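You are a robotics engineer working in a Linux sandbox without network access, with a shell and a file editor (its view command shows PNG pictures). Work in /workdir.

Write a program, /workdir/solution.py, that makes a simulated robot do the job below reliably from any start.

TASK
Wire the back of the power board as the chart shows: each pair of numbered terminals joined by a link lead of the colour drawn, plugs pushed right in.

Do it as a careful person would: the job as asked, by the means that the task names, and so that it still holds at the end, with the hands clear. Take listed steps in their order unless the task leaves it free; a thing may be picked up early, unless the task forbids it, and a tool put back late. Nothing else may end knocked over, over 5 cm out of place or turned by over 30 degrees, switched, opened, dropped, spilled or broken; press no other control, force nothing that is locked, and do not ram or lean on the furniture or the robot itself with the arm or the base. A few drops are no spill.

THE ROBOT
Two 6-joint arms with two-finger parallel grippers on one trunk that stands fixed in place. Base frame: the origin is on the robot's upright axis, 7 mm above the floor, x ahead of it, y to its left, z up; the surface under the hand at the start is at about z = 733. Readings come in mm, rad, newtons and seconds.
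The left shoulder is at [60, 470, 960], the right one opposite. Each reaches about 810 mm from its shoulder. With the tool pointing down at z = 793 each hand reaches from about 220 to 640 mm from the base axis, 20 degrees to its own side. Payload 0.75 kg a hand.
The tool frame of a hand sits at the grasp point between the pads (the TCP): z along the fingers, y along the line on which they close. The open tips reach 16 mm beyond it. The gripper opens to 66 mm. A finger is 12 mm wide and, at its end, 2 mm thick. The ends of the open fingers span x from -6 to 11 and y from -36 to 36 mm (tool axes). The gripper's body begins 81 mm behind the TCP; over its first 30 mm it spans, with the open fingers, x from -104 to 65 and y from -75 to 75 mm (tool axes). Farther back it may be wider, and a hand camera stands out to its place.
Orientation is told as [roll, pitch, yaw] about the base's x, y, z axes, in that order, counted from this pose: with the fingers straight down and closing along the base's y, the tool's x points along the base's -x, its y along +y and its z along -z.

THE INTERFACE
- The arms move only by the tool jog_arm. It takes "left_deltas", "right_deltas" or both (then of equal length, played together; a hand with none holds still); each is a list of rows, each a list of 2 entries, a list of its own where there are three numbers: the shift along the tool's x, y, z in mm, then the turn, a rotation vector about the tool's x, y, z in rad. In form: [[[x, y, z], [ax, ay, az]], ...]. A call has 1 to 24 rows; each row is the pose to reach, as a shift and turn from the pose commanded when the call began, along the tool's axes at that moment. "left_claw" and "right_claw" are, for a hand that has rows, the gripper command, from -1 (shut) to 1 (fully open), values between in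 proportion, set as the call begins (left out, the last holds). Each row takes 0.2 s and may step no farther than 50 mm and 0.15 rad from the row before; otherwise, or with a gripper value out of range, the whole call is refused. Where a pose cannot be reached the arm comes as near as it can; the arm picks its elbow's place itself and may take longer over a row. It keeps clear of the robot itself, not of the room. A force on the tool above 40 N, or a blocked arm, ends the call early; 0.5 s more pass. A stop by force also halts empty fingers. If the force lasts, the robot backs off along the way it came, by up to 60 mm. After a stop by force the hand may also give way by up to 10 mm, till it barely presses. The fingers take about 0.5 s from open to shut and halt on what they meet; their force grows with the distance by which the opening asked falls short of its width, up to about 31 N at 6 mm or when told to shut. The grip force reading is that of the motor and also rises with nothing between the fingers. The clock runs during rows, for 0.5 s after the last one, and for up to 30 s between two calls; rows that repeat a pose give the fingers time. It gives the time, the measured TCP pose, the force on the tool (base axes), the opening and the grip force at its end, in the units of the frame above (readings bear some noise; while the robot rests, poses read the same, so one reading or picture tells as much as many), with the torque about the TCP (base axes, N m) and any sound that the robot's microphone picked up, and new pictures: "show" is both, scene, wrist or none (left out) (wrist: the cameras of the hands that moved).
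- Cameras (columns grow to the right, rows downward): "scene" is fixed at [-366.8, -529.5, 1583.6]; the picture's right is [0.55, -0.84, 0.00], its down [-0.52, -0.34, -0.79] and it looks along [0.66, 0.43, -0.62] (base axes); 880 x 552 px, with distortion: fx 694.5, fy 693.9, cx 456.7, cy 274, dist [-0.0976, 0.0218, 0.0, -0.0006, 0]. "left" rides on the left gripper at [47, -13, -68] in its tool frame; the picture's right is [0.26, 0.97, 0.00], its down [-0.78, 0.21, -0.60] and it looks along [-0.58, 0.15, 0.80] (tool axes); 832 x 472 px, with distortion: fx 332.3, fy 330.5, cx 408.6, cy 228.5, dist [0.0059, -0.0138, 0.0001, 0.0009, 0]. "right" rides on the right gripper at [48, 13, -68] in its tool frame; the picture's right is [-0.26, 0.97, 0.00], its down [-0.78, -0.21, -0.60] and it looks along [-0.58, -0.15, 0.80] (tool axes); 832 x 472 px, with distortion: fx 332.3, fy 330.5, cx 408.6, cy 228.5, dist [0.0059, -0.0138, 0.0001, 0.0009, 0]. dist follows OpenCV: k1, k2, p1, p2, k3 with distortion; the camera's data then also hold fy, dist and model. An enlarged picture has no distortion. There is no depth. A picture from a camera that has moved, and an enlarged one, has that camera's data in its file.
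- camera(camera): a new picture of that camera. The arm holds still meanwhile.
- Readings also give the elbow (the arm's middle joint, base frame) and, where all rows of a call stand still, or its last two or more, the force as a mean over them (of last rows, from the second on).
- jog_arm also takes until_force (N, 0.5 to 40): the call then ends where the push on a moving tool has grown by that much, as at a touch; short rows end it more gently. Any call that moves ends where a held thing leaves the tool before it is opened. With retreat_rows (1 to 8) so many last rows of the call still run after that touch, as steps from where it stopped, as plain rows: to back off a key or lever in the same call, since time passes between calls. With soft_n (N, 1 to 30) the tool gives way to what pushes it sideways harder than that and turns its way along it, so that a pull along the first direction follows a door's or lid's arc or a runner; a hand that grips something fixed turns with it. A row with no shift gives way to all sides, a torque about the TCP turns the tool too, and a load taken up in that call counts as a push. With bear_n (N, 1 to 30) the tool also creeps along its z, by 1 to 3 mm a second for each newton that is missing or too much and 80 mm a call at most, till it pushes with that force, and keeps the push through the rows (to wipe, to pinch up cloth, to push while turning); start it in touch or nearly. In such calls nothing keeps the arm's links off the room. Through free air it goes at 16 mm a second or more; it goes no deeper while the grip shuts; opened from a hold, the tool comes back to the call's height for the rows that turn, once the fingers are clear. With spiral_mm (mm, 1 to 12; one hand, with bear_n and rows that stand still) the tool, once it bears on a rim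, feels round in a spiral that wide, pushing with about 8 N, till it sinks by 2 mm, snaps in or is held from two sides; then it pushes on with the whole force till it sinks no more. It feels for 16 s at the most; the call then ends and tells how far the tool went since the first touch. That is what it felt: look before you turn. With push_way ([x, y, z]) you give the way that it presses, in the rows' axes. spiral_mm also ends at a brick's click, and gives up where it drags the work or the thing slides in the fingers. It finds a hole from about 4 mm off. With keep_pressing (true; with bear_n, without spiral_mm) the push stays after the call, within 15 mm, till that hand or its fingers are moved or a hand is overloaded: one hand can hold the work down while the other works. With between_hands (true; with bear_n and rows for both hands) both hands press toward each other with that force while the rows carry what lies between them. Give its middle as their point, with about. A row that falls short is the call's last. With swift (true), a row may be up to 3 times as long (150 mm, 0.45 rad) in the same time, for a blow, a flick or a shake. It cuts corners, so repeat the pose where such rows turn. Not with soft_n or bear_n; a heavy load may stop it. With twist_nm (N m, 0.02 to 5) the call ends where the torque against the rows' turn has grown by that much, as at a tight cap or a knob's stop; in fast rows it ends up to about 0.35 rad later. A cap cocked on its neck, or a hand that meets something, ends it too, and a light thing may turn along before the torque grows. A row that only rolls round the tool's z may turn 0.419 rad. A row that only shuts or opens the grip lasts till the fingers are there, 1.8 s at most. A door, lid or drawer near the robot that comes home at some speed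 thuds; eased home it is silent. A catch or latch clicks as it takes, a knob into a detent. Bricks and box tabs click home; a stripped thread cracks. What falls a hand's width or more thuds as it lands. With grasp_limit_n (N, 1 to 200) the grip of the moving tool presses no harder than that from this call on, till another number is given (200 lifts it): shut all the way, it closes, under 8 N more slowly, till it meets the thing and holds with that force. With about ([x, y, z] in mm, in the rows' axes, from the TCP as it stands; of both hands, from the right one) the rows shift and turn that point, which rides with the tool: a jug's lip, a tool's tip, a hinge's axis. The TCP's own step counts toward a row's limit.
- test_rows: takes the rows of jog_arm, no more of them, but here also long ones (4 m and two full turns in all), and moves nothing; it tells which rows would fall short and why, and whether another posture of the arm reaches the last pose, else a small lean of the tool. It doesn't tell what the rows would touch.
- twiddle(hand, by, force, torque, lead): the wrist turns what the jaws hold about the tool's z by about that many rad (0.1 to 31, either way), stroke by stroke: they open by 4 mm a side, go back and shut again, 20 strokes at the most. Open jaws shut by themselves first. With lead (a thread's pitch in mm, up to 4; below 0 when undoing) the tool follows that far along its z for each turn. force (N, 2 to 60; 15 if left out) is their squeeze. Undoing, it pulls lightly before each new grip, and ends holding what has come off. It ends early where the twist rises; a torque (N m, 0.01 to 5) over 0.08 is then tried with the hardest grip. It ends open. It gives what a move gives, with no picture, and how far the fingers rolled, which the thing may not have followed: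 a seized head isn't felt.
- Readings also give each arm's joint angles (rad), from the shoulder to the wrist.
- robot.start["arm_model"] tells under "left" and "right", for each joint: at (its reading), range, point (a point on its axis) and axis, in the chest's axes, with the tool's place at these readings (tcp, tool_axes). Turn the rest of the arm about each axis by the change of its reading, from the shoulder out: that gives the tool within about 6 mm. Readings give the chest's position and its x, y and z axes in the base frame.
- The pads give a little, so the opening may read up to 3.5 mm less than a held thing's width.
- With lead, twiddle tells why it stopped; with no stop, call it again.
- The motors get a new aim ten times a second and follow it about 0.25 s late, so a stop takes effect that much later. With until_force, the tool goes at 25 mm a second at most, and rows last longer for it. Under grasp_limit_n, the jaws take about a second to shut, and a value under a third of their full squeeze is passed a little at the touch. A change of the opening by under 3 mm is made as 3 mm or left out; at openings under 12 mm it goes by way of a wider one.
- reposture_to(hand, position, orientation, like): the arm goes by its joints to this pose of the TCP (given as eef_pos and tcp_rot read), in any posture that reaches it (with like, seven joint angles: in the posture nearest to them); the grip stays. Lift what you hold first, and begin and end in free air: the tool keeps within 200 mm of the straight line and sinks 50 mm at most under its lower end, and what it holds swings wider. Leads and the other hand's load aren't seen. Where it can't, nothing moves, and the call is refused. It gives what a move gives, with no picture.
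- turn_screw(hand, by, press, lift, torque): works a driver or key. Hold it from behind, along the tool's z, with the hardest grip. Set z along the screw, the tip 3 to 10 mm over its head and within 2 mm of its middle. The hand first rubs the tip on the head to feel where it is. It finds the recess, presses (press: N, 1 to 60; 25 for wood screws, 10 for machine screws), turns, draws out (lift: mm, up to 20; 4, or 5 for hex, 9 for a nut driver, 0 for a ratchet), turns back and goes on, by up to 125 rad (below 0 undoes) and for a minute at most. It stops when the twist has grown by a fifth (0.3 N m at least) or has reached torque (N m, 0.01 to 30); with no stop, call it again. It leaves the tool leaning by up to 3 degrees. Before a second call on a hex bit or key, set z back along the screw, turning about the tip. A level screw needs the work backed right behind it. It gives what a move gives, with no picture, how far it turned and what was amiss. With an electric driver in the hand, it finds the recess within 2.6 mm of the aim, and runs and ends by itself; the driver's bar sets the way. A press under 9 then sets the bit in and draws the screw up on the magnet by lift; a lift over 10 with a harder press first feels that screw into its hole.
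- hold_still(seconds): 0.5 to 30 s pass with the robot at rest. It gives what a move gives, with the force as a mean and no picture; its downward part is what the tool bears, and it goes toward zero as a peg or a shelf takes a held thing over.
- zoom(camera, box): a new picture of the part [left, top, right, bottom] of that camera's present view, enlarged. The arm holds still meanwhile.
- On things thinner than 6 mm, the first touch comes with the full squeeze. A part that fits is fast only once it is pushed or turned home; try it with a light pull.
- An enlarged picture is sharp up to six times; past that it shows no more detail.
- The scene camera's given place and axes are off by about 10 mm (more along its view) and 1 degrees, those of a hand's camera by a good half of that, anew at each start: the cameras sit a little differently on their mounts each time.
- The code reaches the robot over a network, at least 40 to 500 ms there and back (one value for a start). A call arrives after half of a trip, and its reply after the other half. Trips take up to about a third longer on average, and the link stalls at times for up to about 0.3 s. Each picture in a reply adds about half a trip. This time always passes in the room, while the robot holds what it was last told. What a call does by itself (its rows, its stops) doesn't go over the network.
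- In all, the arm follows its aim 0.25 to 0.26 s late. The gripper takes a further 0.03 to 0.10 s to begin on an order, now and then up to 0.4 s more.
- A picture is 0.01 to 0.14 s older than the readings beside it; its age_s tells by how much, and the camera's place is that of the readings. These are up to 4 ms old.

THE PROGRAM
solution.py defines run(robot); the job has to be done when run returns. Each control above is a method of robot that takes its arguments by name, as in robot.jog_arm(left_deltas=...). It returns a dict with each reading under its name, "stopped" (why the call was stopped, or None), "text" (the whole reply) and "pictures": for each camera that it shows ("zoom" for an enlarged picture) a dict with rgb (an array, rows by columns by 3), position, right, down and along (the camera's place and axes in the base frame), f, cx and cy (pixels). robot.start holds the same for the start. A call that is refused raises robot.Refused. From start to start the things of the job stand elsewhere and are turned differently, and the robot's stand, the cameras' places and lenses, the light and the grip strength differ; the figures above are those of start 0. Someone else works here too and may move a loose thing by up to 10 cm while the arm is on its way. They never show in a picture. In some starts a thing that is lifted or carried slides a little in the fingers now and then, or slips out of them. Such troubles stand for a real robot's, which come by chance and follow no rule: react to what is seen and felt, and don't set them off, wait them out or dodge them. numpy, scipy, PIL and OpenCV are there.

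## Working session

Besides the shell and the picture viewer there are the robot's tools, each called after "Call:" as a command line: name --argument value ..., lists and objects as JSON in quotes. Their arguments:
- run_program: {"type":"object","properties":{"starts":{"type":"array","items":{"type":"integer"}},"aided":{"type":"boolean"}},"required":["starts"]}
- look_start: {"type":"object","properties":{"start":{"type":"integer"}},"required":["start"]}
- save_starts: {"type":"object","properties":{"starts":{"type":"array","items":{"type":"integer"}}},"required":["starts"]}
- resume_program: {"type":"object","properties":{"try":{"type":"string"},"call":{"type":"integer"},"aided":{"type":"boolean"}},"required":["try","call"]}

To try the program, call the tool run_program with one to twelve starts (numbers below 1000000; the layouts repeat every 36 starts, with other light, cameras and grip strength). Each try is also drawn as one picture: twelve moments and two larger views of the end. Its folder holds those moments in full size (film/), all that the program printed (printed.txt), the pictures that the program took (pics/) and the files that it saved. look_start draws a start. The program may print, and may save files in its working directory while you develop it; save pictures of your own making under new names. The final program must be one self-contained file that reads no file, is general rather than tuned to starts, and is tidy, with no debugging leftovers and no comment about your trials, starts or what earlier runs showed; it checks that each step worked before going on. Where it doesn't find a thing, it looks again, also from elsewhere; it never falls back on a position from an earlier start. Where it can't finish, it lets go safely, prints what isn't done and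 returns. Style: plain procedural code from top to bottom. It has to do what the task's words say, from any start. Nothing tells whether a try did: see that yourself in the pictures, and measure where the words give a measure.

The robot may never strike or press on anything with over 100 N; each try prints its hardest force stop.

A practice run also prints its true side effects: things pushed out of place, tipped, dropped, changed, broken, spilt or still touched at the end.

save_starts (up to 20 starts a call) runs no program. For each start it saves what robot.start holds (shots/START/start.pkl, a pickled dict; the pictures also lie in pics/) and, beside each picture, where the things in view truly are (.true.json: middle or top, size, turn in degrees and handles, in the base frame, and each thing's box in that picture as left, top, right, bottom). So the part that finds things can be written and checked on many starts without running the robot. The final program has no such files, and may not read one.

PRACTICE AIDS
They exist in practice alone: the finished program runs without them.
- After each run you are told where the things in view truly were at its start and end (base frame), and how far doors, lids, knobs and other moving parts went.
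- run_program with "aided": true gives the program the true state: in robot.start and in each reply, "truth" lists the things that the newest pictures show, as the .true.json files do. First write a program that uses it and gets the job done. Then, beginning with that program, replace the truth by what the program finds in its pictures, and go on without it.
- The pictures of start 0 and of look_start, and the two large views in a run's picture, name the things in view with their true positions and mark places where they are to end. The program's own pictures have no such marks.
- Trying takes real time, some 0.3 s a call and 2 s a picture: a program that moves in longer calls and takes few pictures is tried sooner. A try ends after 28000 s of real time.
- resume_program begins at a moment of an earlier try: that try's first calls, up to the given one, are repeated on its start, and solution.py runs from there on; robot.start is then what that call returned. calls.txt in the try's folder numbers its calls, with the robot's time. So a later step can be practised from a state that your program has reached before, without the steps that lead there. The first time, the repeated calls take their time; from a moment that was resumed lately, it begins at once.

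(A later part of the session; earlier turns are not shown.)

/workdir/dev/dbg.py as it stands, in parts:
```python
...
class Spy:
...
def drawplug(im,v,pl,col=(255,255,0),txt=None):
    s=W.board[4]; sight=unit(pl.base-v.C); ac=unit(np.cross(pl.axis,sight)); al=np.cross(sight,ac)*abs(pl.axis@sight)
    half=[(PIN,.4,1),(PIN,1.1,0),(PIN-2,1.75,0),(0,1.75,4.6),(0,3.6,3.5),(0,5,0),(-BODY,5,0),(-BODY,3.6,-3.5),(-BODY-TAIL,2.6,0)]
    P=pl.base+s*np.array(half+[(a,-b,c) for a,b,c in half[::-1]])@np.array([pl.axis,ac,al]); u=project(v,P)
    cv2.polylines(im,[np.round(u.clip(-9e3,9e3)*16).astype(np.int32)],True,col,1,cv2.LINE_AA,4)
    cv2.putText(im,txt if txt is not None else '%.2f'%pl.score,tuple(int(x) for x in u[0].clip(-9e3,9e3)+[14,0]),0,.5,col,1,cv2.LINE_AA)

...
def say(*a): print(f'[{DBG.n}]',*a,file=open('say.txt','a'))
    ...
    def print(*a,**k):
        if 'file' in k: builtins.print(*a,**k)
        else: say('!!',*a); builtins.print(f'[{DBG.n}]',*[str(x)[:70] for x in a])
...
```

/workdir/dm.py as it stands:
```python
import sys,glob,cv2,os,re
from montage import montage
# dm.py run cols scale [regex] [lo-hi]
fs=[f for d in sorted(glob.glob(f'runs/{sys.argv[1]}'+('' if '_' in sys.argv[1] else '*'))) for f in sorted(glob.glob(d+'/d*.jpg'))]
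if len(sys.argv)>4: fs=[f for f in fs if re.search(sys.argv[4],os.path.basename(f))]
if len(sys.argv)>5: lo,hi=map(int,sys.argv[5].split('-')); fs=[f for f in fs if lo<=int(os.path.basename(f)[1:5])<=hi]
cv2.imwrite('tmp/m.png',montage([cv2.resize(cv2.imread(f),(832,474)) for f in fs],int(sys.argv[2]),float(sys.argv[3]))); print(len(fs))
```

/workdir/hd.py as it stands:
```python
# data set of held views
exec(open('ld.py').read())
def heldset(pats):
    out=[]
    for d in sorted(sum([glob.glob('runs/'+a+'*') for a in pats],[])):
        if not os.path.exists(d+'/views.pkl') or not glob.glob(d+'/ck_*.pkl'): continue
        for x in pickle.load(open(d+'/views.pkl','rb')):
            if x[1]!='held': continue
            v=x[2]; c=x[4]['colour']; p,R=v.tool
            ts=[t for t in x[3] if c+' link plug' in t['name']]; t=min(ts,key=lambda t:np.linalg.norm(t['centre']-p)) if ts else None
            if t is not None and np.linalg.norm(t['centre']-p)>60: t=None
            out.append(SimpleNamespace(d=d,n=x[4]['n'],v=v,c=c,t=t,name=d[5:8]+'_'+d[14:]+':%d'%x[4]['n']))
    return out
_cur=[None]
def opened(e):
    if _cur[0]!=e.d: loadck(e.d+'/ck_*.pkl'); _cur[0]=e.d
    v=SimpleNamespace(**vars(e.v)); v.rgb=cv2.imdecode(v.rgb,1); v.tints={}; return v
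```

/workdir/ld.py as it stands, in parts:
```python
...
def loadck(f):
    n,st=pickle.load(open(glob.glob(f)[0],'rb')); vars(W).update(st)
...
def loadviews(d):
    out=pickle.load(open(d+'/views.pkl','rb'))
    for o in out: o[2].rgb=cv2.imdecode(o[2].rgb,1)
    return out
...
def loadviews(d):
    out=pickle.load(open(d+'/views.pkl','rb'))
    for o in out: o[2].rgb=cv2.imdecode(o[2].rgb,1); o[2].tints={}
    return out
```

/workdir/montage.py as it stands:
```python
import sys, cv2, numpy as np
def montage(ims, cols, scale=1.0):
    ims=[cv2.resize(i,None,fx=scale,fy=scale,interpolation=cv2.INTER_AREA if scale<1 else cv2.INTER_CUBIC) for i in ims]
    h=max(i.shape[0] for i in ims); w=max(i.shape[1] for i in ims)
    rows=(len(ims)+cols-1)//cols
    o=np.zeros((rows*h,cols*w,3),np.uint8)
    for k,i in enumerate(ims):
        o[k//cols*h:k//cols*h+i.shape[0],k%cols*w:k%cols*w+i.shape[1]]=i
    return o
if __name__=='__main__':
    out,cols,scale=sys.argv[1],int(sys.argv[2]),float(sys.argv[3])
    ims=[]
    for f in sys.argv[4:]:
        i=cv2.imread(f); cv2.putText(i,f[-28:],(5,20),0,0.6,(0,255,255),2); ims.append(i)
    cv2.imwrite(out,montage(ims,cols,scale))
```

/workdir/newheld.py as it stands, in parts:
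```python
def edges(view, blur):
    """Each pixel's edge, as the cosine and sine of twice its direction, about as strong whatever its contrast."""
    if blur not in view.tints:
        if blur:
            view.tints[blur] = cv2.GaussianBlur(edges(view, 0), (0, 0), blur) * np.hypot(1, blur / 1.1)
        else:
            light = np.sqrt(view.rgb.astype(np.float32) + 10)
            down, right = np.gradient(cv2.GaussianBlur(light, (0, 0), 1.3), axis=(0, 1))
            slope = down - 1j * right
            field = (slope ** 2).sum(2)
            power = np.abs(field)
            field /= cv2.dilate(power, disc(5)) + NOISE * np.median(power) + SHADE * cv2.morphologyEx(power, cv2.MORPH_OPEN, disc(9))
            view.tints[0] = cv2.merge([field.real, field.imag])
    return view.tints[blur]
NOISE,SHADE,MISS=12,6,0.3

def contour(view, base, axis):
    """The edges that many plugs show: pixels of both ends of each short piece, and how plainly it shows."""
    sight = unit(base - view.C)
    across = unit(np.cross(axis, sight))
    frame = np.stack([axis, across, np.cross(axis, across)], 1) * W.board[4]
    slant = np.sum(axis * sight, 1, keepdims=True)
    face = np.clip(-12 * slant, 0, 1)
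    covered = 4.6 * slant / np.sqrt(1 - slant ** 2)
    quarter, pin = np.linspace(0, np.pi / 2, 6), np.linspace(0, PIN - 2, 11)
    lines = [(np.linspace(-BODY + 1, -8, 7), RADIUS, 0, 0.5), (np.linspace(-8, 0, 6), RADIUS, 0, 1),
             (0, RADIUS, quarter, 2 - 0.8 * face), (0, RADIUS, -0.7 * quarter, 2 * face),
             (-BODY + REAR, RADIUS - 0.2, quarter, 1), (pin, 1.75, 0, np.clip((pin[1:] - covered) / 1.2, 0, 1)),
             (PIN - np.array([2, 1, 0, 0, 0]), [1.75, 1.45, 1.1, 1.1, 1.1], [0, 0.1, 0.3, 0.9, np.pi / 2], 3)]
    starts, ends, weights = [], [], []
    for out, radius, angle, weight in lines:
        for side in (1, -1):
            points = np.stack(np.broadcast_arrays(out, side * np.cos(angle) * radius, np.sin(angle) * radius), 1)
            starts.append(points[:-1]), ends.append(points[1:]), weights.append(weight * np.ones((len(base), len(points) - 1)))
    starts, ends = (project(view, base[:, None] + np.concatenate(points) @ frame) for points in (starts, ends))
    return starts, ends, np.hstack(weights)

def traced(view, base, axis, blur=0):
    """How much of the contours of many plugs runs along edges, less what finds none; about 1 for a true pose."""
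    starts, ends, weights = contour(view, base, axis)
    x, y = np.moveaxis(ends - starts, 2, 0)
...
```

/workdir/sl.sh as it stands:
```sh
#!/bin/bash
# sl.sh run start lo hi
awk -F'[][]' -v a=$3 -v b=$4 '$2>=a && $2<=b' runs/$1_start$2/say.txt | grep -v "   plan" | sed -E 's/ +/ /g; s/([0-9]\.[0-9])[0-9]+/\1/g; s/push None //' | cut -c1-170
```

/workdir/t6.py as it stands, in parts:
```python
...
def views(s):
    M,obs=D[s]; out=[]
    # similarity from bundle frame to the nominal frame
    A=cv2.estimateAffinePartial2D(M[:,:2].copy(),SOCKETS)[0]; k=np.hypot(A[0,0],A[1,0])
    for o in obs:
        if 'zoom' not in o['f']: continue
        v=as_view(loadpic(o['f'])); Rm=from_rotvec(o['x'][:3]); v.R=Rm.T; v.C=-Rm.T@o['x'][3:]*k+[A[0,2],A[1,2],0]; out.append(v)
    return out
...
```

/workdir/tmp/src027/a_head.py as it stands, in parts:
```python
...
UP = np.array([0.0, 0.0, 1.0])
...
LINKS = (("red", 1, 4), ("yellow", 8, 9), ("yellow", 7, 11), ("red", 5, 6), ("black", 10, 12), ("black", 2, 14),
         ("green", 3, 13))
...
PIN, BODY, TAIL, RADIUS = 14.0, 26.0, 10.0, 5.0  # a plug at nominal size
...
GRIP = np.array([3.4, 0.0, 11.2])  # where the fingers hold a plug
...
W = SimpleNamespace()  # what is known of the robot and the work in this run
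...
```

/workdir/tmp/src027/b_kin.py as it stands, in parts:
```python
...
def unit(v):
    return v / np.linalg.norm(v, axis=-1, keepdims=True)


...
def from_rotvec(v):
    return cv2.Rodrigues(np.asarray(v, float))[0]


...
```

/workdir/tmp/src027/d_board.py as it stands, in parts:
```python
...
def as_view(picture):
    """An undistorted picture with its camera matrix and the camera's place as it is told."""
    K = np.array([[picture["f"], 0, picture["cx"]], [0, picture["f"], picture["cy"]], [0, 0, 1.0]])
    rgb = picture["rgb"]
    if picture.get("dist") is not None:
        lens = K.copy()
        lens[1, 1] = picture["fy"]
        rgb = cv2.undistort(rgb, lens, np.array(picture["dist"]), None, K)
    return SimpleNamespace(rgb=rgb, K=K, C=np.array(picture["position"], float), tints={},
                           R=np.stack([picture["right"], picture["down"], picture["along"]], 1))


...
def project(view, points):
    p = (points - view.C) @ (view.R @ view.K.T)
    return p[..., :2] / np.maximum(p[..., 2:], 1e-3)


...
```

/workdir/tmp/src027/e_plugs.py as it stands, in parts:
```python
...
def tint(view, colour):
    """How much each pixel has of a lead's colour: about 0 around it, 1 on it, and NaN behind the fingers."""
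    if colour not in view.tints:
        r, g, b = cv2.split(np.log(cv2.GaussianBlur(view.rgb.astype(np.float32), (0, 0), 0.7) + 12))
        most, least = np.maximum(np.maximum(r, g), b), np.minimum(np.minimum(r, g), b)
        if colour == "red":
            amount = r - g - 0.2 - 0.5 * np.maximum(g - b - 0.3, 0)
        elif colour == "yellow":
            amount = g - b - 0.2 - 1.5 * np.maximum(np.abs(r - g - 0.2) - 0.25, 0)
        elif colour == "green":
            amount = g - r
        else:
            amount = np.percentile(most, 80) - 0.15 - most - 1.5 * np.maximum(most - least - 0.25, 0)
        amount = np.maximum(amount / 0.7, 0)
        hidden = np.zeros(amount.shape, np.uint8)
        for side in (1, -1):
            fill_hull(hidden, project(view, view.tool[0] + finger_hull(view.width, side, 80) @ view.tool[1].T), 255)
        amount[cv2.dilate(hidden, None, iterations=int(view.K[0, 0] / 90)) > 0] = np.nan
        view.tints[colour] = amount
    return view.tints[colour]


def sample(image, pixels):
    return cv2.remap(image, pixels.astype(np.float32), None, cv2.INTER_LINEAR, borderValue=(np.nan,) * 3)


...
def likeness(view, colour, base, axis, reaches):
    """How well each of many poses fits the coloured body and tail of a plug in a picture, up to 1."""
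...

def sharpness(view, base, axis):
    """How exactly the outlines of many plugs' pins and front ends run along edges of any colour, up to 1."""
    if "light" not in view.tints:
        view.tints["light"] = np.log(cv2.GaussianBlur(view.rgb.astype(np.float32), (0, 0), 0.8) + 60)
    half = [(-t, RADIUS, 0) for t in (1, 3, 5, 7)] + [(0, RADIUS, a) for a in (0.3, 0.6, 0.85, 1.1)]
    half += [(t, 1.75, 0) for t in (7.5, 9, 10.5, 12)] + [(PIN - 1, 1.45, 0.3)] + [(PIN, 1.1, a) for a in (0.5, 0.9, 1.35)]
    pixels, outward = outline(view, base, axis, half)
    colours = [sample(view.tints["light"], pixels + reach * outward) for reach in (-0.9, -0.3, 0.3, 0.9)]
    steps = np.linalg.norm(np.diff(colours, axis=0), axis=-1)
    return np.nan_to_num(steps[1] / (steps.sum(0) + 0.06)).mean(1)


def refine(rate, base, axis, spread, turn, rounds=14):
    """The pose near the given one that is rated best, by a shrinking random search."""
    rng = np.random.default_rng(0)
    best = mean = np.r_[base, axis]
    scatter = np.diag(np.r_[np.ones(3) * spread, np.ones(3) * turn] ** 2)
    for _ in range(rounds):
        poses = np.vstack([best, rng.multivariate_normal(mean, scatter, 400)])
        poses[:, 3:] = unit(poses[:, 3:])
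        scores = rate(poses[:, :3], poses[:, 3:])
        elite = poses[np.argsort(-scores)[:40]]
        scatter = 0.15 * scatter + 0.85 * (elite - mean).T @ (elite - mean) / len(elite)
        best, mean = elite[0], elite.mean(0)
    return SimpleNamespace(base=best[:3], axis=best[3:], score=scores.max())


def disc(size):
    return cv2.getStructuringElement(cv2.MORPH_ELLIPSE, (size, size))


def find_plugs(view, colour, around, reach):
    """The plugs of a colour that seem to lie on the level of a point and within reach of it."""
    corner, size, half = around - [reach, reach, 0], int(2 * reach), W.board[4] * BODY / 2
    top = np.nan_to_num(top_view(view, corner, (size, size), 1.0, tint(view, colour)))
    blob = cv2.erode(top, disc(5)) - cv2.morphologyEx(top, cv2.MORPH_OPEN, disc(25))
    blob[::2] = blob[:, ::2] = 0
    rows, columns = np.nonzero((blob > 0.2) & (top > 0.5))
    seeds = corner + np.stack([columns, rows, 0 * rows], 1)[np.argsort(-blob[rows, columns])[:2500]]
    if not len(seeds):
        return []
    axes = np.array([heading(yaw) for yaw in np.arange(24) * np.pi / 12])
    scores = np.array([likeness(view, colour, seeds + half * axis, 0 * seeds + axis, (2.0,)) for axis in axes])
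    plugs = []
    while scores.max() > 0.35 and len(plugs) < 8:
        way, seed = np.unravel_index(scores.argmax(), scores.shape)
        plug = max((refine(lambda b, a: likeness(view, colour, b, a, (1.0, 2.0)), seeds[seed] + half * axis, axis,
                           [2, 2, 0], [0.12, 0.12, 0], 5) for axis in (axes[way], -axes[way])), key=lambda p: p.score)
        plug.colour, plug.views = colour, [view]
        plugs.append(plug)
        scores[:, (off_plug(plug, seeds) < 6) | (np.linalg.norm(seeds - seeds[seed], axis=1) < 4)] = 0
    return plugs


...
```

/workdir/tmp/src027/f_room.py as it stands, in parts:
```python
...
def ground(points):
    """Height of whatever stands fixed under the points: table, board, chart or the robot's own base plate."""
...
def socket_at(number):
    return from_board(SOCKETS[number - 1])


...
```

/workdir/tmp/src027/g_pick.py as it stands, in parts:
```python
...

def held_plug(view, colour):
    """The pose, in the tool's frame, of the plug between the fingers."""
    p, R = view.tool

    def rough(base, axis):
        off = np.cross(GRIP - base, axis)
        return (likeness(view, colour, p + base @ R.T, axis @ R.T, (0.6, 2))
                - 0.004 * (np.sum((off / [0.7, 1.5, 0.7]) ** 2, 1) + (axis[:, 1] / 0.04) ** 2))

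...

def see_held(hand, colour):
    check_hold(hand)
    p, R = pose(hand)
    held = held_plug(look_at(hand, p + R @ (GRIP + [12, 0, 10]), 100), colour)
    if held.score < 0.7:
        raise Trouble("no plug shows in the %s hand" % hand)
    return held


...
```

View /workdir/start0/pics/000_scene.png

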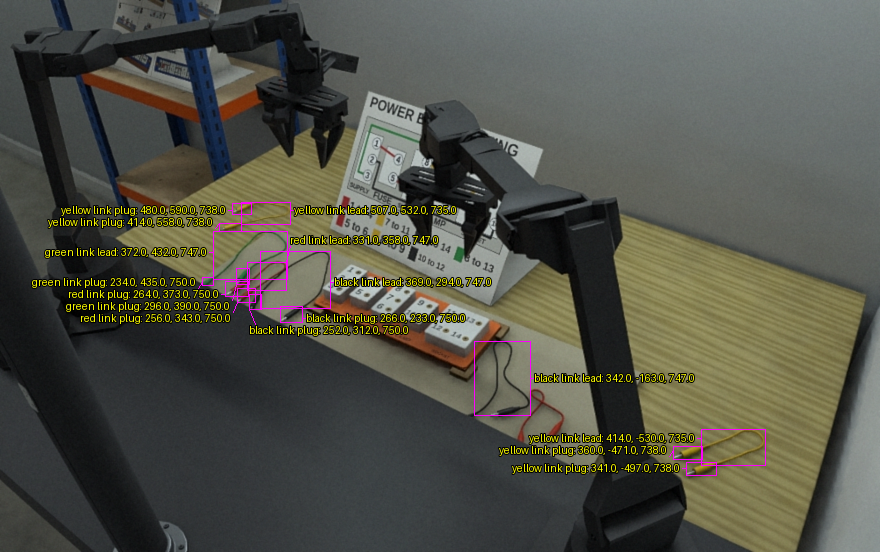

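```bash
cd /workdir && python3 dm.py 027_start0 4 0.5 'seated|board' && ./sl.sh 027 0 45 160
```

```text
21
[47] stock {('black', 'right'): [-63.0, -124.0], ('yellow', 'right'): [-55.0, -525.0], ('red', 'right'): [-152.0, -302.0], ('black', 'left'): [-110.0, 194.0], ('green', '
[47] === FIT red 1 left
[49] survey left red [-107. 332. -35.] [([-117, 302], 0.9), ([-108, 333], 0.9)]
[49] chosen [-117. 302. -35.] left
[50] at [-105.5 302.0 -2.8] miss [0.5 0.7 0.8] F [1.0, 0.1, 2.7] w 33.9
[51] inspect [-116.7 301.2 -36.1] [-1. -0.0 0.0] 0.9 moved [-0.0 -0.5 -1.2 ]
[52] at [-102.0 299.8 -41.7] miss [ 1.1 -0.8 1.2] F [1.1, -0.2, 2.3] w 20.1
[53] at [-102.8 300.6 -45.5] miss [ 0.2 -0.1 -0.5] F [1.1, -0.4, 3.0] w 20.1
[54] at [-101.4 299.8 -58.7] miss [ 1.7 -0.8 1.2] push [0. 0. 0.] F [-2.6, 2.0, 1.8] w 20.1
[55] at [-101.1 299.8 -59.2] miss [ 1.9 -0.8 3.7] push [0. 0. 0.] F [-4.2, 0.5, 27.7] w 20.1
[56] at [-101.1 299.7 -58.9] miss [-0. -0.0 -0.3 ] push [0. 0. 0.] F [2.2, -2.3, -0.8] w 19.8
[58] at [-100.0 300.4 -14.9] miss [0.8 0.1 0.1] F [0.5, -1.3, -4.4] w 8.4
[58] picked True w 8.4
[63] held angle 90 y 0.4 out 22.1 tip [39.4 0.4 13.5] 1.2 w 8.4 world y32 t89 truth[234.0, 198.0, 899.0] y33.0 t90
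[63] swivel to 13 (0,)
[64] at [-102.6 103.0 -12.6 ] miss [ 1.5 -0.9 2.4] F [1.0, -0.1, 2.2] w 8.4
[65] at [-82.9 101.4 -26.6] miss [-0.9 -2. 0.2] F [-2.8, 2.1, 2.3] w 8.4
[66] at [-81.6 100.9 -33.4] miss [-1.2 -2.0 1.1] F [-2.6, 1.9, 2.3] w 8.4
[67] at [-80.4 102.8 -35.4] miss [-0.0 -0.0 -0.8 ] F [1.0, -1.1, 2.0] w 8.4
[69] at [-70.1 145.7 -25.3] miss [-1.8 -0.4 0.9 ] push [0. 0. 0.] F [1.9, -2.7, -3.0] w 9.3
[71] at [-70.9 141.8 -26.3] miss [-0.9 1.4 -0.0] push [0. 0. 0.] F [-2.2, 2.9, 1.5] w 8.7
[72] at [-95.1 146.8 15.9] miss [-0.7 2.3 -1.8] F [3.0, -2.9, -4.1] w 8.7
[73] held angle 6 y -0.1 out 24.5 tip [ 8.5 0.6 49.2] 1.1 w 8.7 world y-171 t25 truth[269.0, 194.0, 815.0] y-25.0 t25
[74] at [-83.2 138.0 63.0] miss [-0.7 0.5 -0.8] F [-2.0, 2.5, -1.8] w 8.7
[75] at [ 26.2 132.3 57.7] miss [0.9 0.1 3.7] F [0.2, -0.7, 2.2] w 8.7
[76] at [ 25.1 130.8 23.6] miss [-0.0 -1.3 -2.4] F [1.9, 0.0, 2.4] w 8.7
[77] held angle 7 y -0.2 out 22.6 tip [ 9.2 0.4 47.3] 1.0 w 8.7 world y59 t1 truth[393.0, 175.0, 823.0] y39.0 t0
[77] ring 1 [0.0 0.8 0. ]
[78] at [ 19.7 135.0 16.5] miss [-1.5 -2.0 -0.6] F [5.7, -4.8, -2.9] w 8.7
[79] at [ 22.0 135.5 10.5] miss [ 0.7 -1.4 3.4] push [0. 0. 0.] F [-0.1, -1.1, 10.7] w 8.7
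[80] at [ 22.4 136.5 15.6 ] miss [0.3 1.1 1. ] push [0. 0. 0.] F [-0.2, -0.5, -3.0] w 8.7
[81] at [ 26.9 133.4 14.6] miss [0.0 1.1 1.0] F [-4.4, 3.7, 0.0] w 8.7
[82] at [ 27.9 131.2 8.0] miss [ 1.1 -1.0 0.9] push [-0. -0. -1.5] F [0.1, -0.9, 3.2] w 8.7
[83] at [ 27.8 131.2 4.6] miss [-0.2 0.0 -0.3] push [-0. -0. -4.] F [-2.7, 2.1, 4.8] w 8.7
[84] at [ 27.8 131.1 0.2] miss [-0.2 -0.0 -1.4 ] push [-0. -0. -8.] F [0.5, 0.9, 14.7] w 8.7
[85] at [ 27.7 131.1 0.2] miss [-0.0 -0.0 0. ] push [0. 0. 0.] F [-0.9, 0.7, 4.1] w 8.7
[87] at [ 25.8 133.7 11.2] miss [-0.1 0.3 -1.2] F [4.8, -4.3, -3.5] w 14.7
[88] at [ 25.3 134.6 11.1] miss [-0.6 1.2 -1.3] F [3.6, -3.2, -1.6] w 14.7
[89] at [ 26.3 132.5 12.9] miss [ 0.4 -0.9 0.4] F [2.4, -1.7, -3.7] w 14.7
[91] at [ 24.3 134.2 10.0] miss [-1.6 0.6 -0.9] push [ 0 0 -12] F [2.6, -2.3, 13.0] w 5.7
[92] at [ 25.3 133.7 8.9] miss [-0.6 0.2 0.8] push [ 0 0 -24] F [0.7, 0.0, 26.5] w 5.7
[93] at [ 25.2 134.1 7.3] miss [-0.6 0.6 0.3] push [ 0 0 -30] F [0.7, -0.7, 31.9] w 6.3
[94] at [ 25.2 134.2 6.8] miss [-0.6 0.7 1.5 ] push [ 3 0 -30] F [-2.5, 0.1, 33.3] w 6.3
[95] at [ 25.1 134.1 6.8] miss [-0.7 0.6 2. ] push [ -3 0 -30] F [2.2, 2.6, 33.5] w 6.3
[96] at [ 25.3 134.1 6.6] miss [-0.6 0.6 1.7] push [ 0. 3. -30.] F [0.2, -4.4, 34.9] w 6.3
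[97] at [ 25.4 133.8 6.4] miss [-0.5 0.3 1.7] push [ -0. -3. -30.] F [-1.2, 4.6, 35.6] w 6.3
[99] at [ 25.1 133.7 6.5] miss [ 0. -0. 0.] push [0. 0. 0.] F [-0.8, 0.4, 2.7] w 6.6
[101] at [ 21.9 137.6 45.9] miss [-0.5 1.1 -2.4] F [-0.4, 0.0, -4.8] w 16.5
[102] SEATED [394.0, 176.0, 796.0] 0
[102] === FIT red 4 left
[104] survey left red [-125. 86. -35.] [([-84, 88], 0.8)]
[104] chosen [-84. 88. -35.] left
[105] at [-95.6 86.1 -1.9 ] miss [2.0 1.6 1.8] F [0.7, -0.7, 0.8] w 33.9
[106] inspect [-86.9 86.8 -27.7 ] [-0.9 -0.3 -0.0] 0.9 moved [-3.3 -0.7 7.2]
[107] at [-87.4 89.2 -33.4] miss [-2.2 -0.2 0.5] F [-0.3, 1.0, 3.1] w 18.0
[108] at [-84.3 87.8 -35.2] miss [ 0.8 -1.4 0.7] F [-2.2, 3.4, 1.8] w 18.0
[109] at [-86.0 90.5 -37.5] miss [-0.8 1.2 -1.5 ] F [1.6, -2.8, -0.2] w 18.0
[110] at [-84.1 87.9 -50.9] miss [ 1.0 -1.4 0.1] push [0. 0. 0.] F [-2.8, 3.9, 1.9] w 18.0
[111] at [-84.5 88.5 -54.6] miss [ 0.6 -0.8 -0.5] push [0. 0. 0.] F [0.4, -1.5, 3.2] w 18.0
[112] at [-86.1 88.1 -58.4] miss [-0.9 -1.2 -1.3] push [0. 0. 0.] F [0.3, -1.2, 1.2] w 18.0
[113] at [-86.1 88.4 -58.8] miss [-0.9 -0.9 0.1] push [0. 0. 0.] F [-3.1, 3.5, 8.3] w 18.0
[114] at [-86.2 88.5 -58.8] miss [-0.1 0.1 -0.6 ] push [0. 0. 0.] F [1.9, -3.6, -3.2] w 18.0
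[116] at [-86.2 88.8 -7.2] miss [ 0.2 -0.0 -1.2] F [1.0, -1.7, -3.9] w 8.4
[116] picked True w 8.4
[117] held angle 74 y -0.6 out 4.6 tip [21.5 0.4 15.2] 0.7 w 8.4 world y-249 t74 truth[290.0, 135.0, 810.0] y-51.0 t60
[117] swivel to 13 (0,)
[119] at [-94.2 115.2 -24.7] miss [-0.6 -1.0 0.0] F [-0.3, 0.6, 2.0] w 8.4
[120] at [-71.8 113.9 -36.8] miss [ 0.6 -2.1 -0.0] F [-3.9, 2.2, 2.6] w 8.4
[121] at [-72.4 115.1 -45.0] miss [-0.7 -0.8 -0.3] F [0.4, 0.1, 1.5] w 8.4
[123] at [-66.5 138.6 -39.8] miss [ 0.6 -2.3 3.0] push [0. 0. 0.] F [-0.6, -0.5, -1.2] w 9.3
[125] at [-64.6 136.7 -40.0] miss [3.4 1.7 2.9] push [0. 0. 0.] F [-5.1, 5.2, 7.3] w 8.7
[126] at [-82.2 137.2 5.7 ] miss [ 1.8 -0.1 0.9] F [3.6, -3.0, -4.0] w 8.7
[127] held angle 11 y 0.4 out 2.6 tip [ 9.4 0.8 26.8] 1.0 w 8.7 world y-169 t19 truth[282.0, 195.0, 825.0] y-159.0 t18
[128] at [-80.6 110.4 39.7] miss [-0.9 2.3 -2.0] F [-1.3, 1.1, -1.5] w 8.7
[129] at [13.1 76.8 32.6] miss [-2.8 0.3 0.7] F [-0.2, -1.0, 2.1] w 8.7
[130] at [16.5 76.2 2.2 ] miss [ 0.5 -0.2 -1.7] F [-0.4, 0.5, 2.6] w 8.7
[131] held angle 10 y 0.3 out 3.1 tip [ 9.0 0.8 27.5] 1.0 w 8.7 world y-110 t0 truth[383.0, 123.0, 823.0] y-108.0 t1
[131] ring 4 [-0.0 0.4 0. ]
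[132] at [11.0 81.1 -2.1] miss [-0.4 -1.1 0.3] F [4.1, -5.0, -2.4] w 8.7
[133] at [ 11.7 83.6 -11.2] miss [0.2 1.3 1.2] push [0. 0. 0.] F [-2.6, 2.9, 6.6] w 8.7
[134] at [11.8 83.1 -6.6] miss [ 0.1 -0.4 0.6 ] push [0. 0. 0.] F [-0.7, -1.1, -4.1] w 8.7
[135] at [18.8 75.9 -7.4 ] miss [1.2 0.1 0.8] F [-4.5, 4.3, 0.6] w 8.7
[136] at [ 17.7 75.8 -13.2] miss [ 0.1 -0.0 1.4] push [-0. -0. -1.5] F [0.6, -0.1, 3.3] w 8.7
[137] at [ 17.9 75.5 -15.8] miss [ 0.2 -0.3 0.3] push [-0. -0. -4.] F [1.2, -0.7, 7.2] w 8.7
[138] at [ 18.0 75.7 -18.3] miss [ 0.2 -0.1 0.5] push [-0. -0. -8.] F [2.2, -1.4, 12.7] w 8.7
[139] at [ 18.2 75.5 -18.5 ] miss [ 0.4 -0.2 2.9 ] push [ -0. -0. -12.] F [-2.1, 2.4, 22.2] w 8.7
[140] at [ 18.2 75.5 -18.5 ] miss [ 0.4 -0.2 3.0] push [ -0. -0. -14.] F [-2.1, 2.0, 24.3] w 8.7
[141] at [ 18.1 75.6 -18.3] miss [ 0.4 -0.2 3.1] push [ -0. -0. -16.] F [-0.9, 0.7, 22.2] w 8.7
[142] at [ 18.4 75.5 -18.6 ] miss [ 0.6 -0.2 2.8 ] push [ -0. -0. -18.] F [-0.2, 0.4, 33.4] w 8.7
[143] at [ 17.8 75.5 -18.2] miss [-0.5 -0.0 0.3] push [0. 0. 0.] F [-2.3, 2.3, 1.8] w 8.7
[145] at [14.5 79.2 14.6] miss [ 0.5 -0.9 -0.9] F [3.8, -3.7, -3.1] w 14.7
[146] at [15.7 80.0 15.8] miss [ 1.6 -0.1 0.2] F [5.1, -6.4, -2.3] w 14.7
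[147] at [13.6 81.9 14.3] miss [-0.4 1.7 -1.2] F [5.2, -4.3, -2.8] w 14.7
[149] at [14.5 81.7 11.6] miss [ 0.4 1.5 -0.2] push [ 0 0 -12] F [1.3, 0.1, 15.6] w 6.0
[150] at [12.3 82.2 6.7] miss [-1.7 1.9 -2.8] push [ 0 0 -24] F [1.0, -1.3, 25.0] w 6.3
[152] at [12.2 81.8 5.7] miss [-0.0 -0.0 0. ] push [0. 0. 0.] F [-1.4, 1.8, -0.2] w 6.6
[154] at [ 9.9 85.3 43.8] miss [ 0.3 -0.2 -3.6] F [-0.3, 0.0, -3.9] w 16.5
[155] SEATED [384.0, 123.0, 796.0] 0
[157] ck w1
[157] === FIT yellow 8 left
[159] survey left yellow [ 38. 508. -47.] [([113, 547], 0.8), ([46, 518], 0.8)]
[159] chosen [ 46. 518. -47.] left
[160] at [ 51.3 511.9 -15.0] miss [-4.3 -1.1 -0.0] F [0.3, 0.1, 2.3] w 33.9
```

View /workdir/tmp/m.png

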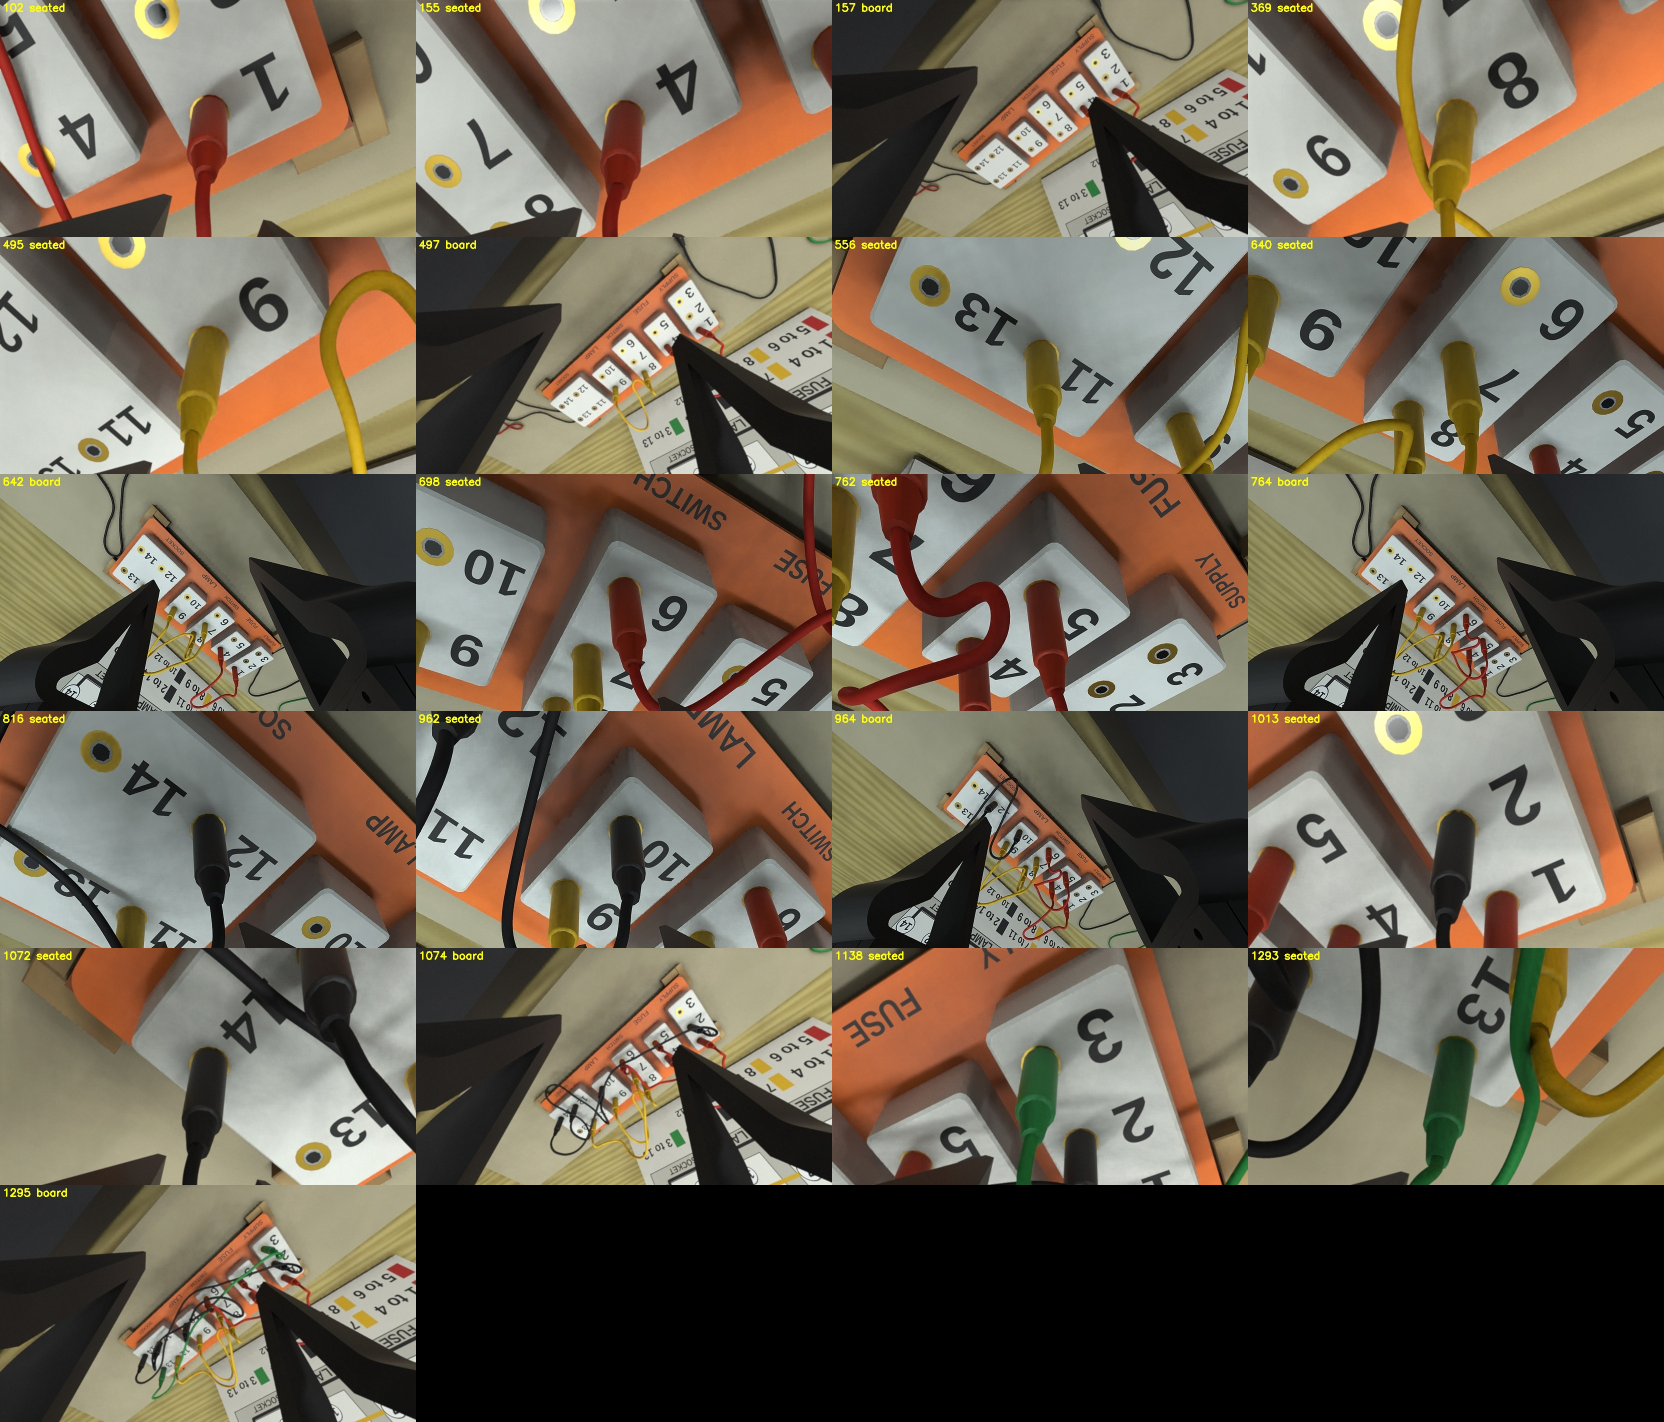

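```bash
cd /workdir && python3 - <<'EOF'
s=open('src/e_plugs.py').read()
a=s.index('def sharpness('); b=s.index('def refine(')
s=s[:a]+'''def edges(view, blur):
    """Each pixel's edge, as the cosine and sine of twice its direction, about as strong whatever its contrast."""
    if blur and blur not in view.layers:
        view.layers[blur] = cv2.GaussianBlur(edges(view, 0), (0, 0), blur) * np.hypot(1, blur / 1.1)
    elif blur not in view.layers:
        light = np.sqrt(view.rgb.astype(np.float32) + 10)
        down, right = np.gradient(cv2.GaussianBlur(light, (0, 0), 1.3), axis=(0, 1))
        field = ((down - 1j * right) ** 2).sum(2)
        power = np.abs(field)
        shading = cv2.morphologyEx(power, cv2.MORPH_OPEN, disc(9))
        field /= cv2.dilate(power, disc(5)) + 12 * np.median(power) + 6 * shading + 1e-9
        view.layers[0] = cv2.merge([field.real, field.imag])
    return view.layers[blur]


def contour(view, base, axis, with_pin):
    """The edges that many plugs show: pixels of both ends of each short piece, and how much it counts."""
    sight = unit(base - view.C)
    across = unit(np.cross(axis, sight))
    frame = np.stack([axis, across, np.cross(axis, across)], 1) * W.board[4]
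    slant = np.sum(axis * sight, 1, keepdims=True)
    face, covered = np.clip(-12 * slant, 0, 1), 4.6 * slant / np.sqrt(1.0001 - slant ** 2)
    quarter, pin = np.linspace(0, np.pi / 2, 6), np.linspace(0, PIN - 2, 11)
    lines = [(np.linspace(1 - BODY, -8, 7), RADIUS, 0, 0.5), (np.linspace(-8, 0, 6), RADIUS, 0, 1),
             (0, RADIUS, quarter, 2 - 0.8 * face), (0, RADIUS, -0.7 * quarter, 2 * face),
             (0.4 - BODY, RADIUS - 0.2, quarter, 1)]
    if with_pin:
        lines += [(pin, 1.75, 0, np.clip((pin[1:] - covered) / 1.2, 0, 1)),
                  (PIN - np.array([2, 1, 0, 0, 0]), [1.75, 1.45, 1.1, 1.1, 1.1], [0, 0.1, 0.3, 0.9, np.pi / 2], 3)]
    starts, ends, weights = [], [], []
    for out, radius, angle, weight in lines:
        for side in (1, -1):
            points = np.stack(np.broadcast_arrays(out, side * np.cos(angle) * radius, np.sin(angle) * radius), 1)
            starts.append(points[:-1])
            ends.append(points[1:])
            weights.append(weight * np.ones((len(base), len(points) - 1)))
    starts, ends = (project(view, base[:, None] + np.concatenate(points) @ frame) for points in (starts, ends))
    return starts, ends, np.hstack(weights)


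def traced(view, base, axis, blur, with_pin):
    """How much of the contours of many plugs runs along edges, less what finds none."""
    starts, ends, weights = contour(view, base, axis, with_pin)
    x, y = np.moveaxis(ends - starts, 2, 0)
    found = sample(edges(view, blur), (starts + ends) / 2)
    length = np.hypot(x, y) + 1e-6
    along = (found[..., 0] * (x * x - y * y) + found[..., 1] * 2 * x * y) / length ** 2
    millimetre = view.K[0, 0] / np.linalg.norm(base - view.C, axis=1)
    return np.nansum(weights * length * (np.clip(along, 0, 0.9) - 0.3), 1) / millimetre / 50


'''+s[b:]
a=s.index('def disc(')
s=s[:a]+'''def best_fit(views, colour, guesses, unlikely, with_pin=True):
    """The plug that fits enlarged pictures best, starting from groups of guessed bases and axes.

    A plug in plain view scores over 0.45, and one behind a cord about 0.25.
    """
    def rate(blur):
        def rated(base, axis):
            return np.mean([(1 if blur > 1 else 0.5) * likeness(view, colour, base, axis, (1.0,))
                            + traced(view, base, axis, blur, with_pin) for view in views], 0) - unlikely(base, axis)
        return rated

    def leading(fits, count):
        return sorted(fits, key=lambda fit: -fit.score)[:count]

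    fits = []
    for bases, axes in guesses:
        scores = rate(4)(bases, axes)
        fits.append(SimpleNamespace(base=bases[scores.argmax()], axis=axes[scores.argmax()], score=scores.max()))
    fits = [refine(rate(2), fit.base, fit.axis, 0.8, 0.045, 5) for fit in leading(fits, 8)]
    plug = leading([refine(rate(len(views) - 1), fit.base, fit.axis, 0.35, 0.02, 10) for fit in leading(fits, 4)], 1)[0]
    plug.colour, plug.view = colour, views[-1]
    return plug


'''+s[a:]
s=s.replace('view.tints','view.layers').replace('plug.colour, plug.views = colour, [view]','plug.colour, plug.view = colour, view')
s+='''def middle(plug):
    return plug.base - W.board[4] * BODY / 2 * plug.axis


def resting_plug(views, guess):
    """The pose of a loose plug that was taken to lie flat; it may lean or hang, and point either way."""
    out, radius = W.board[4] * np.array([[PIN, 0, -BODY / 2, -BODY, -BODY - TAIL], [1.1, RADIUS, RADIUS, RADIUS, 2.6]])

    def unlikely(base, axis):
        points = (base[:, None] + out[:, None] * axis[:, None]).reshape(-1, 3)
        gaps = (points[:, 2] - ground(points)).reshape(-1, 5) - radius * np.hypot(axis[:, :1], axis[:, 1:2])
        return 0.04 * np.log1p((gaps.min(1) / 3) ** 2) + 0.015 * np.log1p((axis[:, 2] / 0.1) ** 2)

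    sight = unit(middle(guess) - guess.view.C)
    across = unit(np.cross(guess.axis, sight))
    along, aside, rise = np.mgrid[-10:11:2.0, -1:2:1.0, -20:56:5.0].reshape(3, -1, 1)
    middles = middle(guess) + along * np.cross(sight, across) + aside * across + rise * sight / min(sight[2], -0.5)
    axes = [from_rotvec(turn * across) @ guess.axis for turn in np.arange(24) * np.pi / 12]
    guesses = [(middles + W.board[4] * BODY / 2 * axis, 0 * middles + axis) for axis in axes if abs(axis @ sight) < 0.95]
    return best_fit(views, guess.colour, guesses, unlikely)


def held_plug(view, colour):
    """The pose, in the tool's frame, of the plug between the fingers."""
    p, R = view.tool

    def unlikely(base, axis):
        off = np.cross(p + R @ GRIP - base, axis) @ R
        return 0.004 * (np.sum((off / [0.7, 1.5, 0.7]) ** 2, 1) + (axis @ R[:, 1] / 0.04) ** 2)

    guesses = []
    for around in np.arange(0.2, 2.3, 0.2):
        angle, out, aside = np.mgrid[around - 0.07:around + 0.1:0.07, 0:28:0.7, -2:3:2.0].reshape(3, -1, 1)
        axes = np.sin(angle) * R[:, 0] + np.cos(angle) * R[:, 2]
        guesses.append((p + R @ GRIP + out * axes + aside * np.cross(axes, R[:, 1]), axes))
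    held = best_fit([view], colour, guesses, unlikely)
    held.base, held.axis = (held.base - p) @ R, held.axis @ R
    held.tip, held.angle = held.base + W.board[4] * PIN * held.axis, np.arctan2(held.axis[0], held.axis[2])
    return held


def standing_plug(view, colour, hole):
    """The pose of the plug in a socket."""
    def unlikely(base, axis):
        return 0.1 * np.sum(np.cross(hole - base, axis) ** 2, 1) + 4 * np.sum(axis[:, :2] ** 2, 1)

    guesses = []
    for gap in range(-2, 14, 2):
        bases = hole + np.mgrid[-1:1.1:0.5, -1:1.1:0.5, gap:gap + 2:0.5].reshape(3, -1).T
        guesses.append((bases, 0 * bases - UP))
    return best_fit([view], colour, guesses, unlikely, with_pin=False)


'''
open('src/e_plugs.py','w').write(s)
s=open('src/d_board.py').read().replace('tints={}','layers={}'); open('src/d_board.py','w').write(s)
s=open('src/g_pick.py').read()
a=s.index('def held_plug('); b=s.index('def see_held(')
open('src/g_pick.py','w').write(s[:a]+s[b:])
EOF
sed -i 's/tints/layers/g' ld.py hd.py dev/dbg.py; mv newheld.py tmp/; cat t30.py
cat > t40.py <<'EOF'
exec(open('hd.py').read())
# seated views
ims=[];rows=[]
for d in sorted(glob.glob('runs/'+sys.argv[1]+'*')):
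    loadck(d+'/ck_*.pkl')
    for x in loadviews(d):
        if x[1]!='seated': continue
        v=x[2]; v.layers={}; hole=x[4]['hole']; n=1+int(np.argmin([np.linalg.norm(socket_at(k)-hole) for k in range(1,15)])); c=[l[0] for l in LINKS if n in l[1:]][0]
        import re
        rs=[m for m in re.findall(r'\[(\d+)\] ring (\d+) \[(.*)\]',open(d+'/say.txt').read()) if int(m[0])<x[4]['n'] and int(m[1])==n]
        ring=socket_at(n)+np.array(rs[-1][2].split(),float)
        ts=[t for t in x[3] if 'link plug' in t['name']]; t=min(ts,key=lambda t:np.linalg.norm(t['centre']-hole))
        pl=standing_plug(v,c,ring); gap=(pl.base-ring)[2]
        rows.append((d[14:],n,gap,pl.score,np.degrees(np.arccos(-pl.axis[2])),t['centre'][2],t.get('tilt')))
        im=v.rgb.copy(); drawplug(im,v,pl,(0,255,255),'%s:%d %.1f %.2f'%(d[14:],n,gap,pl.score))
        if abs(gap)>0.9 or pl.score<0.4: ims.append(im[...,::-1])
for s in sorted({r[0] for r in rows}): print(s,' | '.join('%d %.1f %.2f t%.0f z%d t%s'%r[1:] for r in rows if r[0]==s))
cv2.imwrite('tmp/m.png',montage([cv2.resize(i,(832,474)) for i in ims[:16]],4,.5))
EOF
OMP_NUM_THREADS=1 python3 t40.py 027
```

```text
exec(open('hd.py').read())
if os.path.exists('newheld.py'): exec(open('newheld.py').read())
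cv2.setNumThreads(1)
S=heldset(sys.argv[1].split(','))
sel=sys.argv[2]
bad="0:117 0:250 0:275 0:425 0:435 0:457 0:1025 0:1178 0:1231 10:123 10:145 10:157 10:425 10:758 10:970 10:1197 10:1372 10:1421 10:1661 10:2235 17:128 17:263 17:289 17:590 2:355 2:381 2:443 2:646 2:1128 2:1159 2:1343 23:1058".split()
S=[e for e in S if (e.name[4:] in bad if sel=='bad' else e.t is not None if sel=='all' else True if sel=='every' else e.name[4:] in sel.split())]
for a in sys.argv[3:]: exec(a)
def one(e):
    v=opened(e); t0=time.process_time(); r=held_plug(v,e.c); p,R=v.tool; a=R@r.axis; err=np.degrees(np.arccos(-a[2]))-(e.t['tilt'] if e.t else np.nan)
    im=(255*(v.rgb/255)**.7).astype(np.uint8); drawcont(im,v,p+R@r.base,a); im=im[20:472,280:550].copy(); cv2.putText(im,e.name[4:]+' %.0f %.2f'%(err,r.score),(5,20),0,.7,(255,255,0),2)
    return dict(name=e.name,c=e.c,err=err,angle=np.degrees(r.angle),score=r.score,tr=traced(v,(p+R@r.base)[None],a[None])[0],t=time.process_time()-t0,im=im[...,::-1],off=np.cross(GRIP-r.base,r.axis),y=r.axis[1],tip=r.tip,hand=v.hand,tt=e.t['tilt'] if e.t else np.nan,base=r.base,axis=r.axis)
from multiprocessing import Pool
with Pool(2) as P: out=P.map(one,S)
pickle.dump(out,open('tmp/held.pkl','wb'))
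for nm,f in(('low',lambda o:o['angle']<52),('high',lambda o:o['angle']>=52)):
    e=np.abs([o['err'] for o in out if f(o)]+[0]); print(nm,len(e),np.percentile(e,[50,75,90,95]),'>4:',(e>4).sum(),'>8:',(e>8).sum(),'score',np.percentile([o['score'] for o in out if f(o)]+[1],[2,10,50]))
print('t',np.mean([o['t'] for o in out]))
out.sort(key=lambda o:-abs(o['err']))
cv2.imwrite('tmp/m.png',montage([o['im'] for o in out[:18]],9,.75))
0 1 -1.1 0.71 t4 z796 t0 | 4 -0.7 0.68 t4 z796 t0 | 8 -0.8 0.63 t4 z796 t0 | 9 -1.1 0.73 t2 z796 t1 | 11 -1.7 0.72 t3 z796 t1 | 7 -1.2 0.78 t1 z796 t0 | 6 -1.2 0.83 t4 z796 t0 | 5 -1.0 0.79 t3 z796 t0 | 12 -1.6 0.77 t4 z796 t0 | 10 -1.0 0.79 t4 z796 t0 | 2 0.3 0.69 t2 z796 t0 | 14 -1.5 0.77 t5 z796 t0 | 3 0.1 0.66 t2 z796 t0 | 13 -0.9 0.73 t5 z796 t0
10 1 -0.0 0.75 t3 z804 t1 | 4 -0.5 0.79 t4 z804 t0 | 8 0.3 0.75 t3 z804 t1 | 3 0.1 0.65 t1 z808 t5
17 1 0.1 0.77 t4 z809 t0 | 4 -1.3 0.81 t5 z809 t0 | 9 -1.2 0.70 t5 z809 t0 | 8 -1.5 0.75 t5 z809 t0 | 11 -1.5 0.67 t5 z809 t0 | 7 -0.6 0.65 t4 z809 t0 | 6 -1.7 0.72 t4 z809 t0 | 5 -1.2 0.76 t5 z809 t0 | 12 0.3 0.75 t1 z809 t0 | 10 -1.5 0.72 t3 z809 t0 | 2 -0.7 0.78 t5 z809 t0 | 14 -0.6 0.77 t3 z809 t0 | 3 -1.0 0.71 t5 z809 t0 | 13 -0.4 0.63 t3 z809 t0
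2 4 -0.8 0.70 t5 z752 t87 | 1 9.5 -0.07 t3 z752 t87 | 9 -1.0 0.73 t5 z794 t0 | 8 -0.6 0.68 t4 z794 t0 | 11 -1.0 0.67 t4 z794 t0 | 7 -1.4 0.71 t5 z794 t0 | 6 -1.0 0.82 t4 z794 t1 | 5 -0.8 0.78 t5 z794 t0 | 12 0.1 0.70 t3 z794 t0 | 10 -1.0 0.64 t3 z794 t0 | 3 -0.3 0.71 t4 z794 t0 | 13 -1.7 0.76 t4 z794 t1
23 1 -0.5 0.74 t4 z808 t0 | 4 -0.5 0.80 t6 z808 t1 | 9 0.1 0.63 t4 z808 t0 | 8 0.2 0.78 t5 z808 t0 | 11 -1.0 0.56 t4 z813 t4 | 7 -0.5 0.70 t5 z808 t0 | 6 -1.1 0.73 t5 z808 t0 | 5 -0.2 0.74 t6 z808 t0 | 12 -2.1 0.70 t2 z813 t2 | 10 -0.4 0.37 t2 z808 t0 | 2 -1.5 0.77 t5 z808 t0 | 14 8.6 -0.24 t7 z802 t90 | 3 -0.3 0.67 t1 z808 t0 | 13 -0.5 0.79 t4 z808 t0
3 1 -1.8 0.64 t5 z801 t0 | 4 -1.4 0.66 t4 z801 t0 | 8 -0.6 0.70 t4 z801 t0 | 9 0.0 0.74 t1 z801 t0 | 11 -1.7 0.54 t0 z801 t0 | 7 -0.8 0.81 t5 z801 t0 | 5 -1.8 0.68 t6 z801 t0 | 6 -0.3 -0.29 t6 z801 t0 | 12 -0.2 0.71 t4 z801 t0 | 10 -0.4 0.70 t5 z801 t0 | 2 -0.3 0.69 t3 z801 t0 | 14 -3.1 0.70 t4 z801 t0 | 3 0.2 0.43 t3 z801 t0 | 13 -2.3 0.60 t2 z801 t0
```

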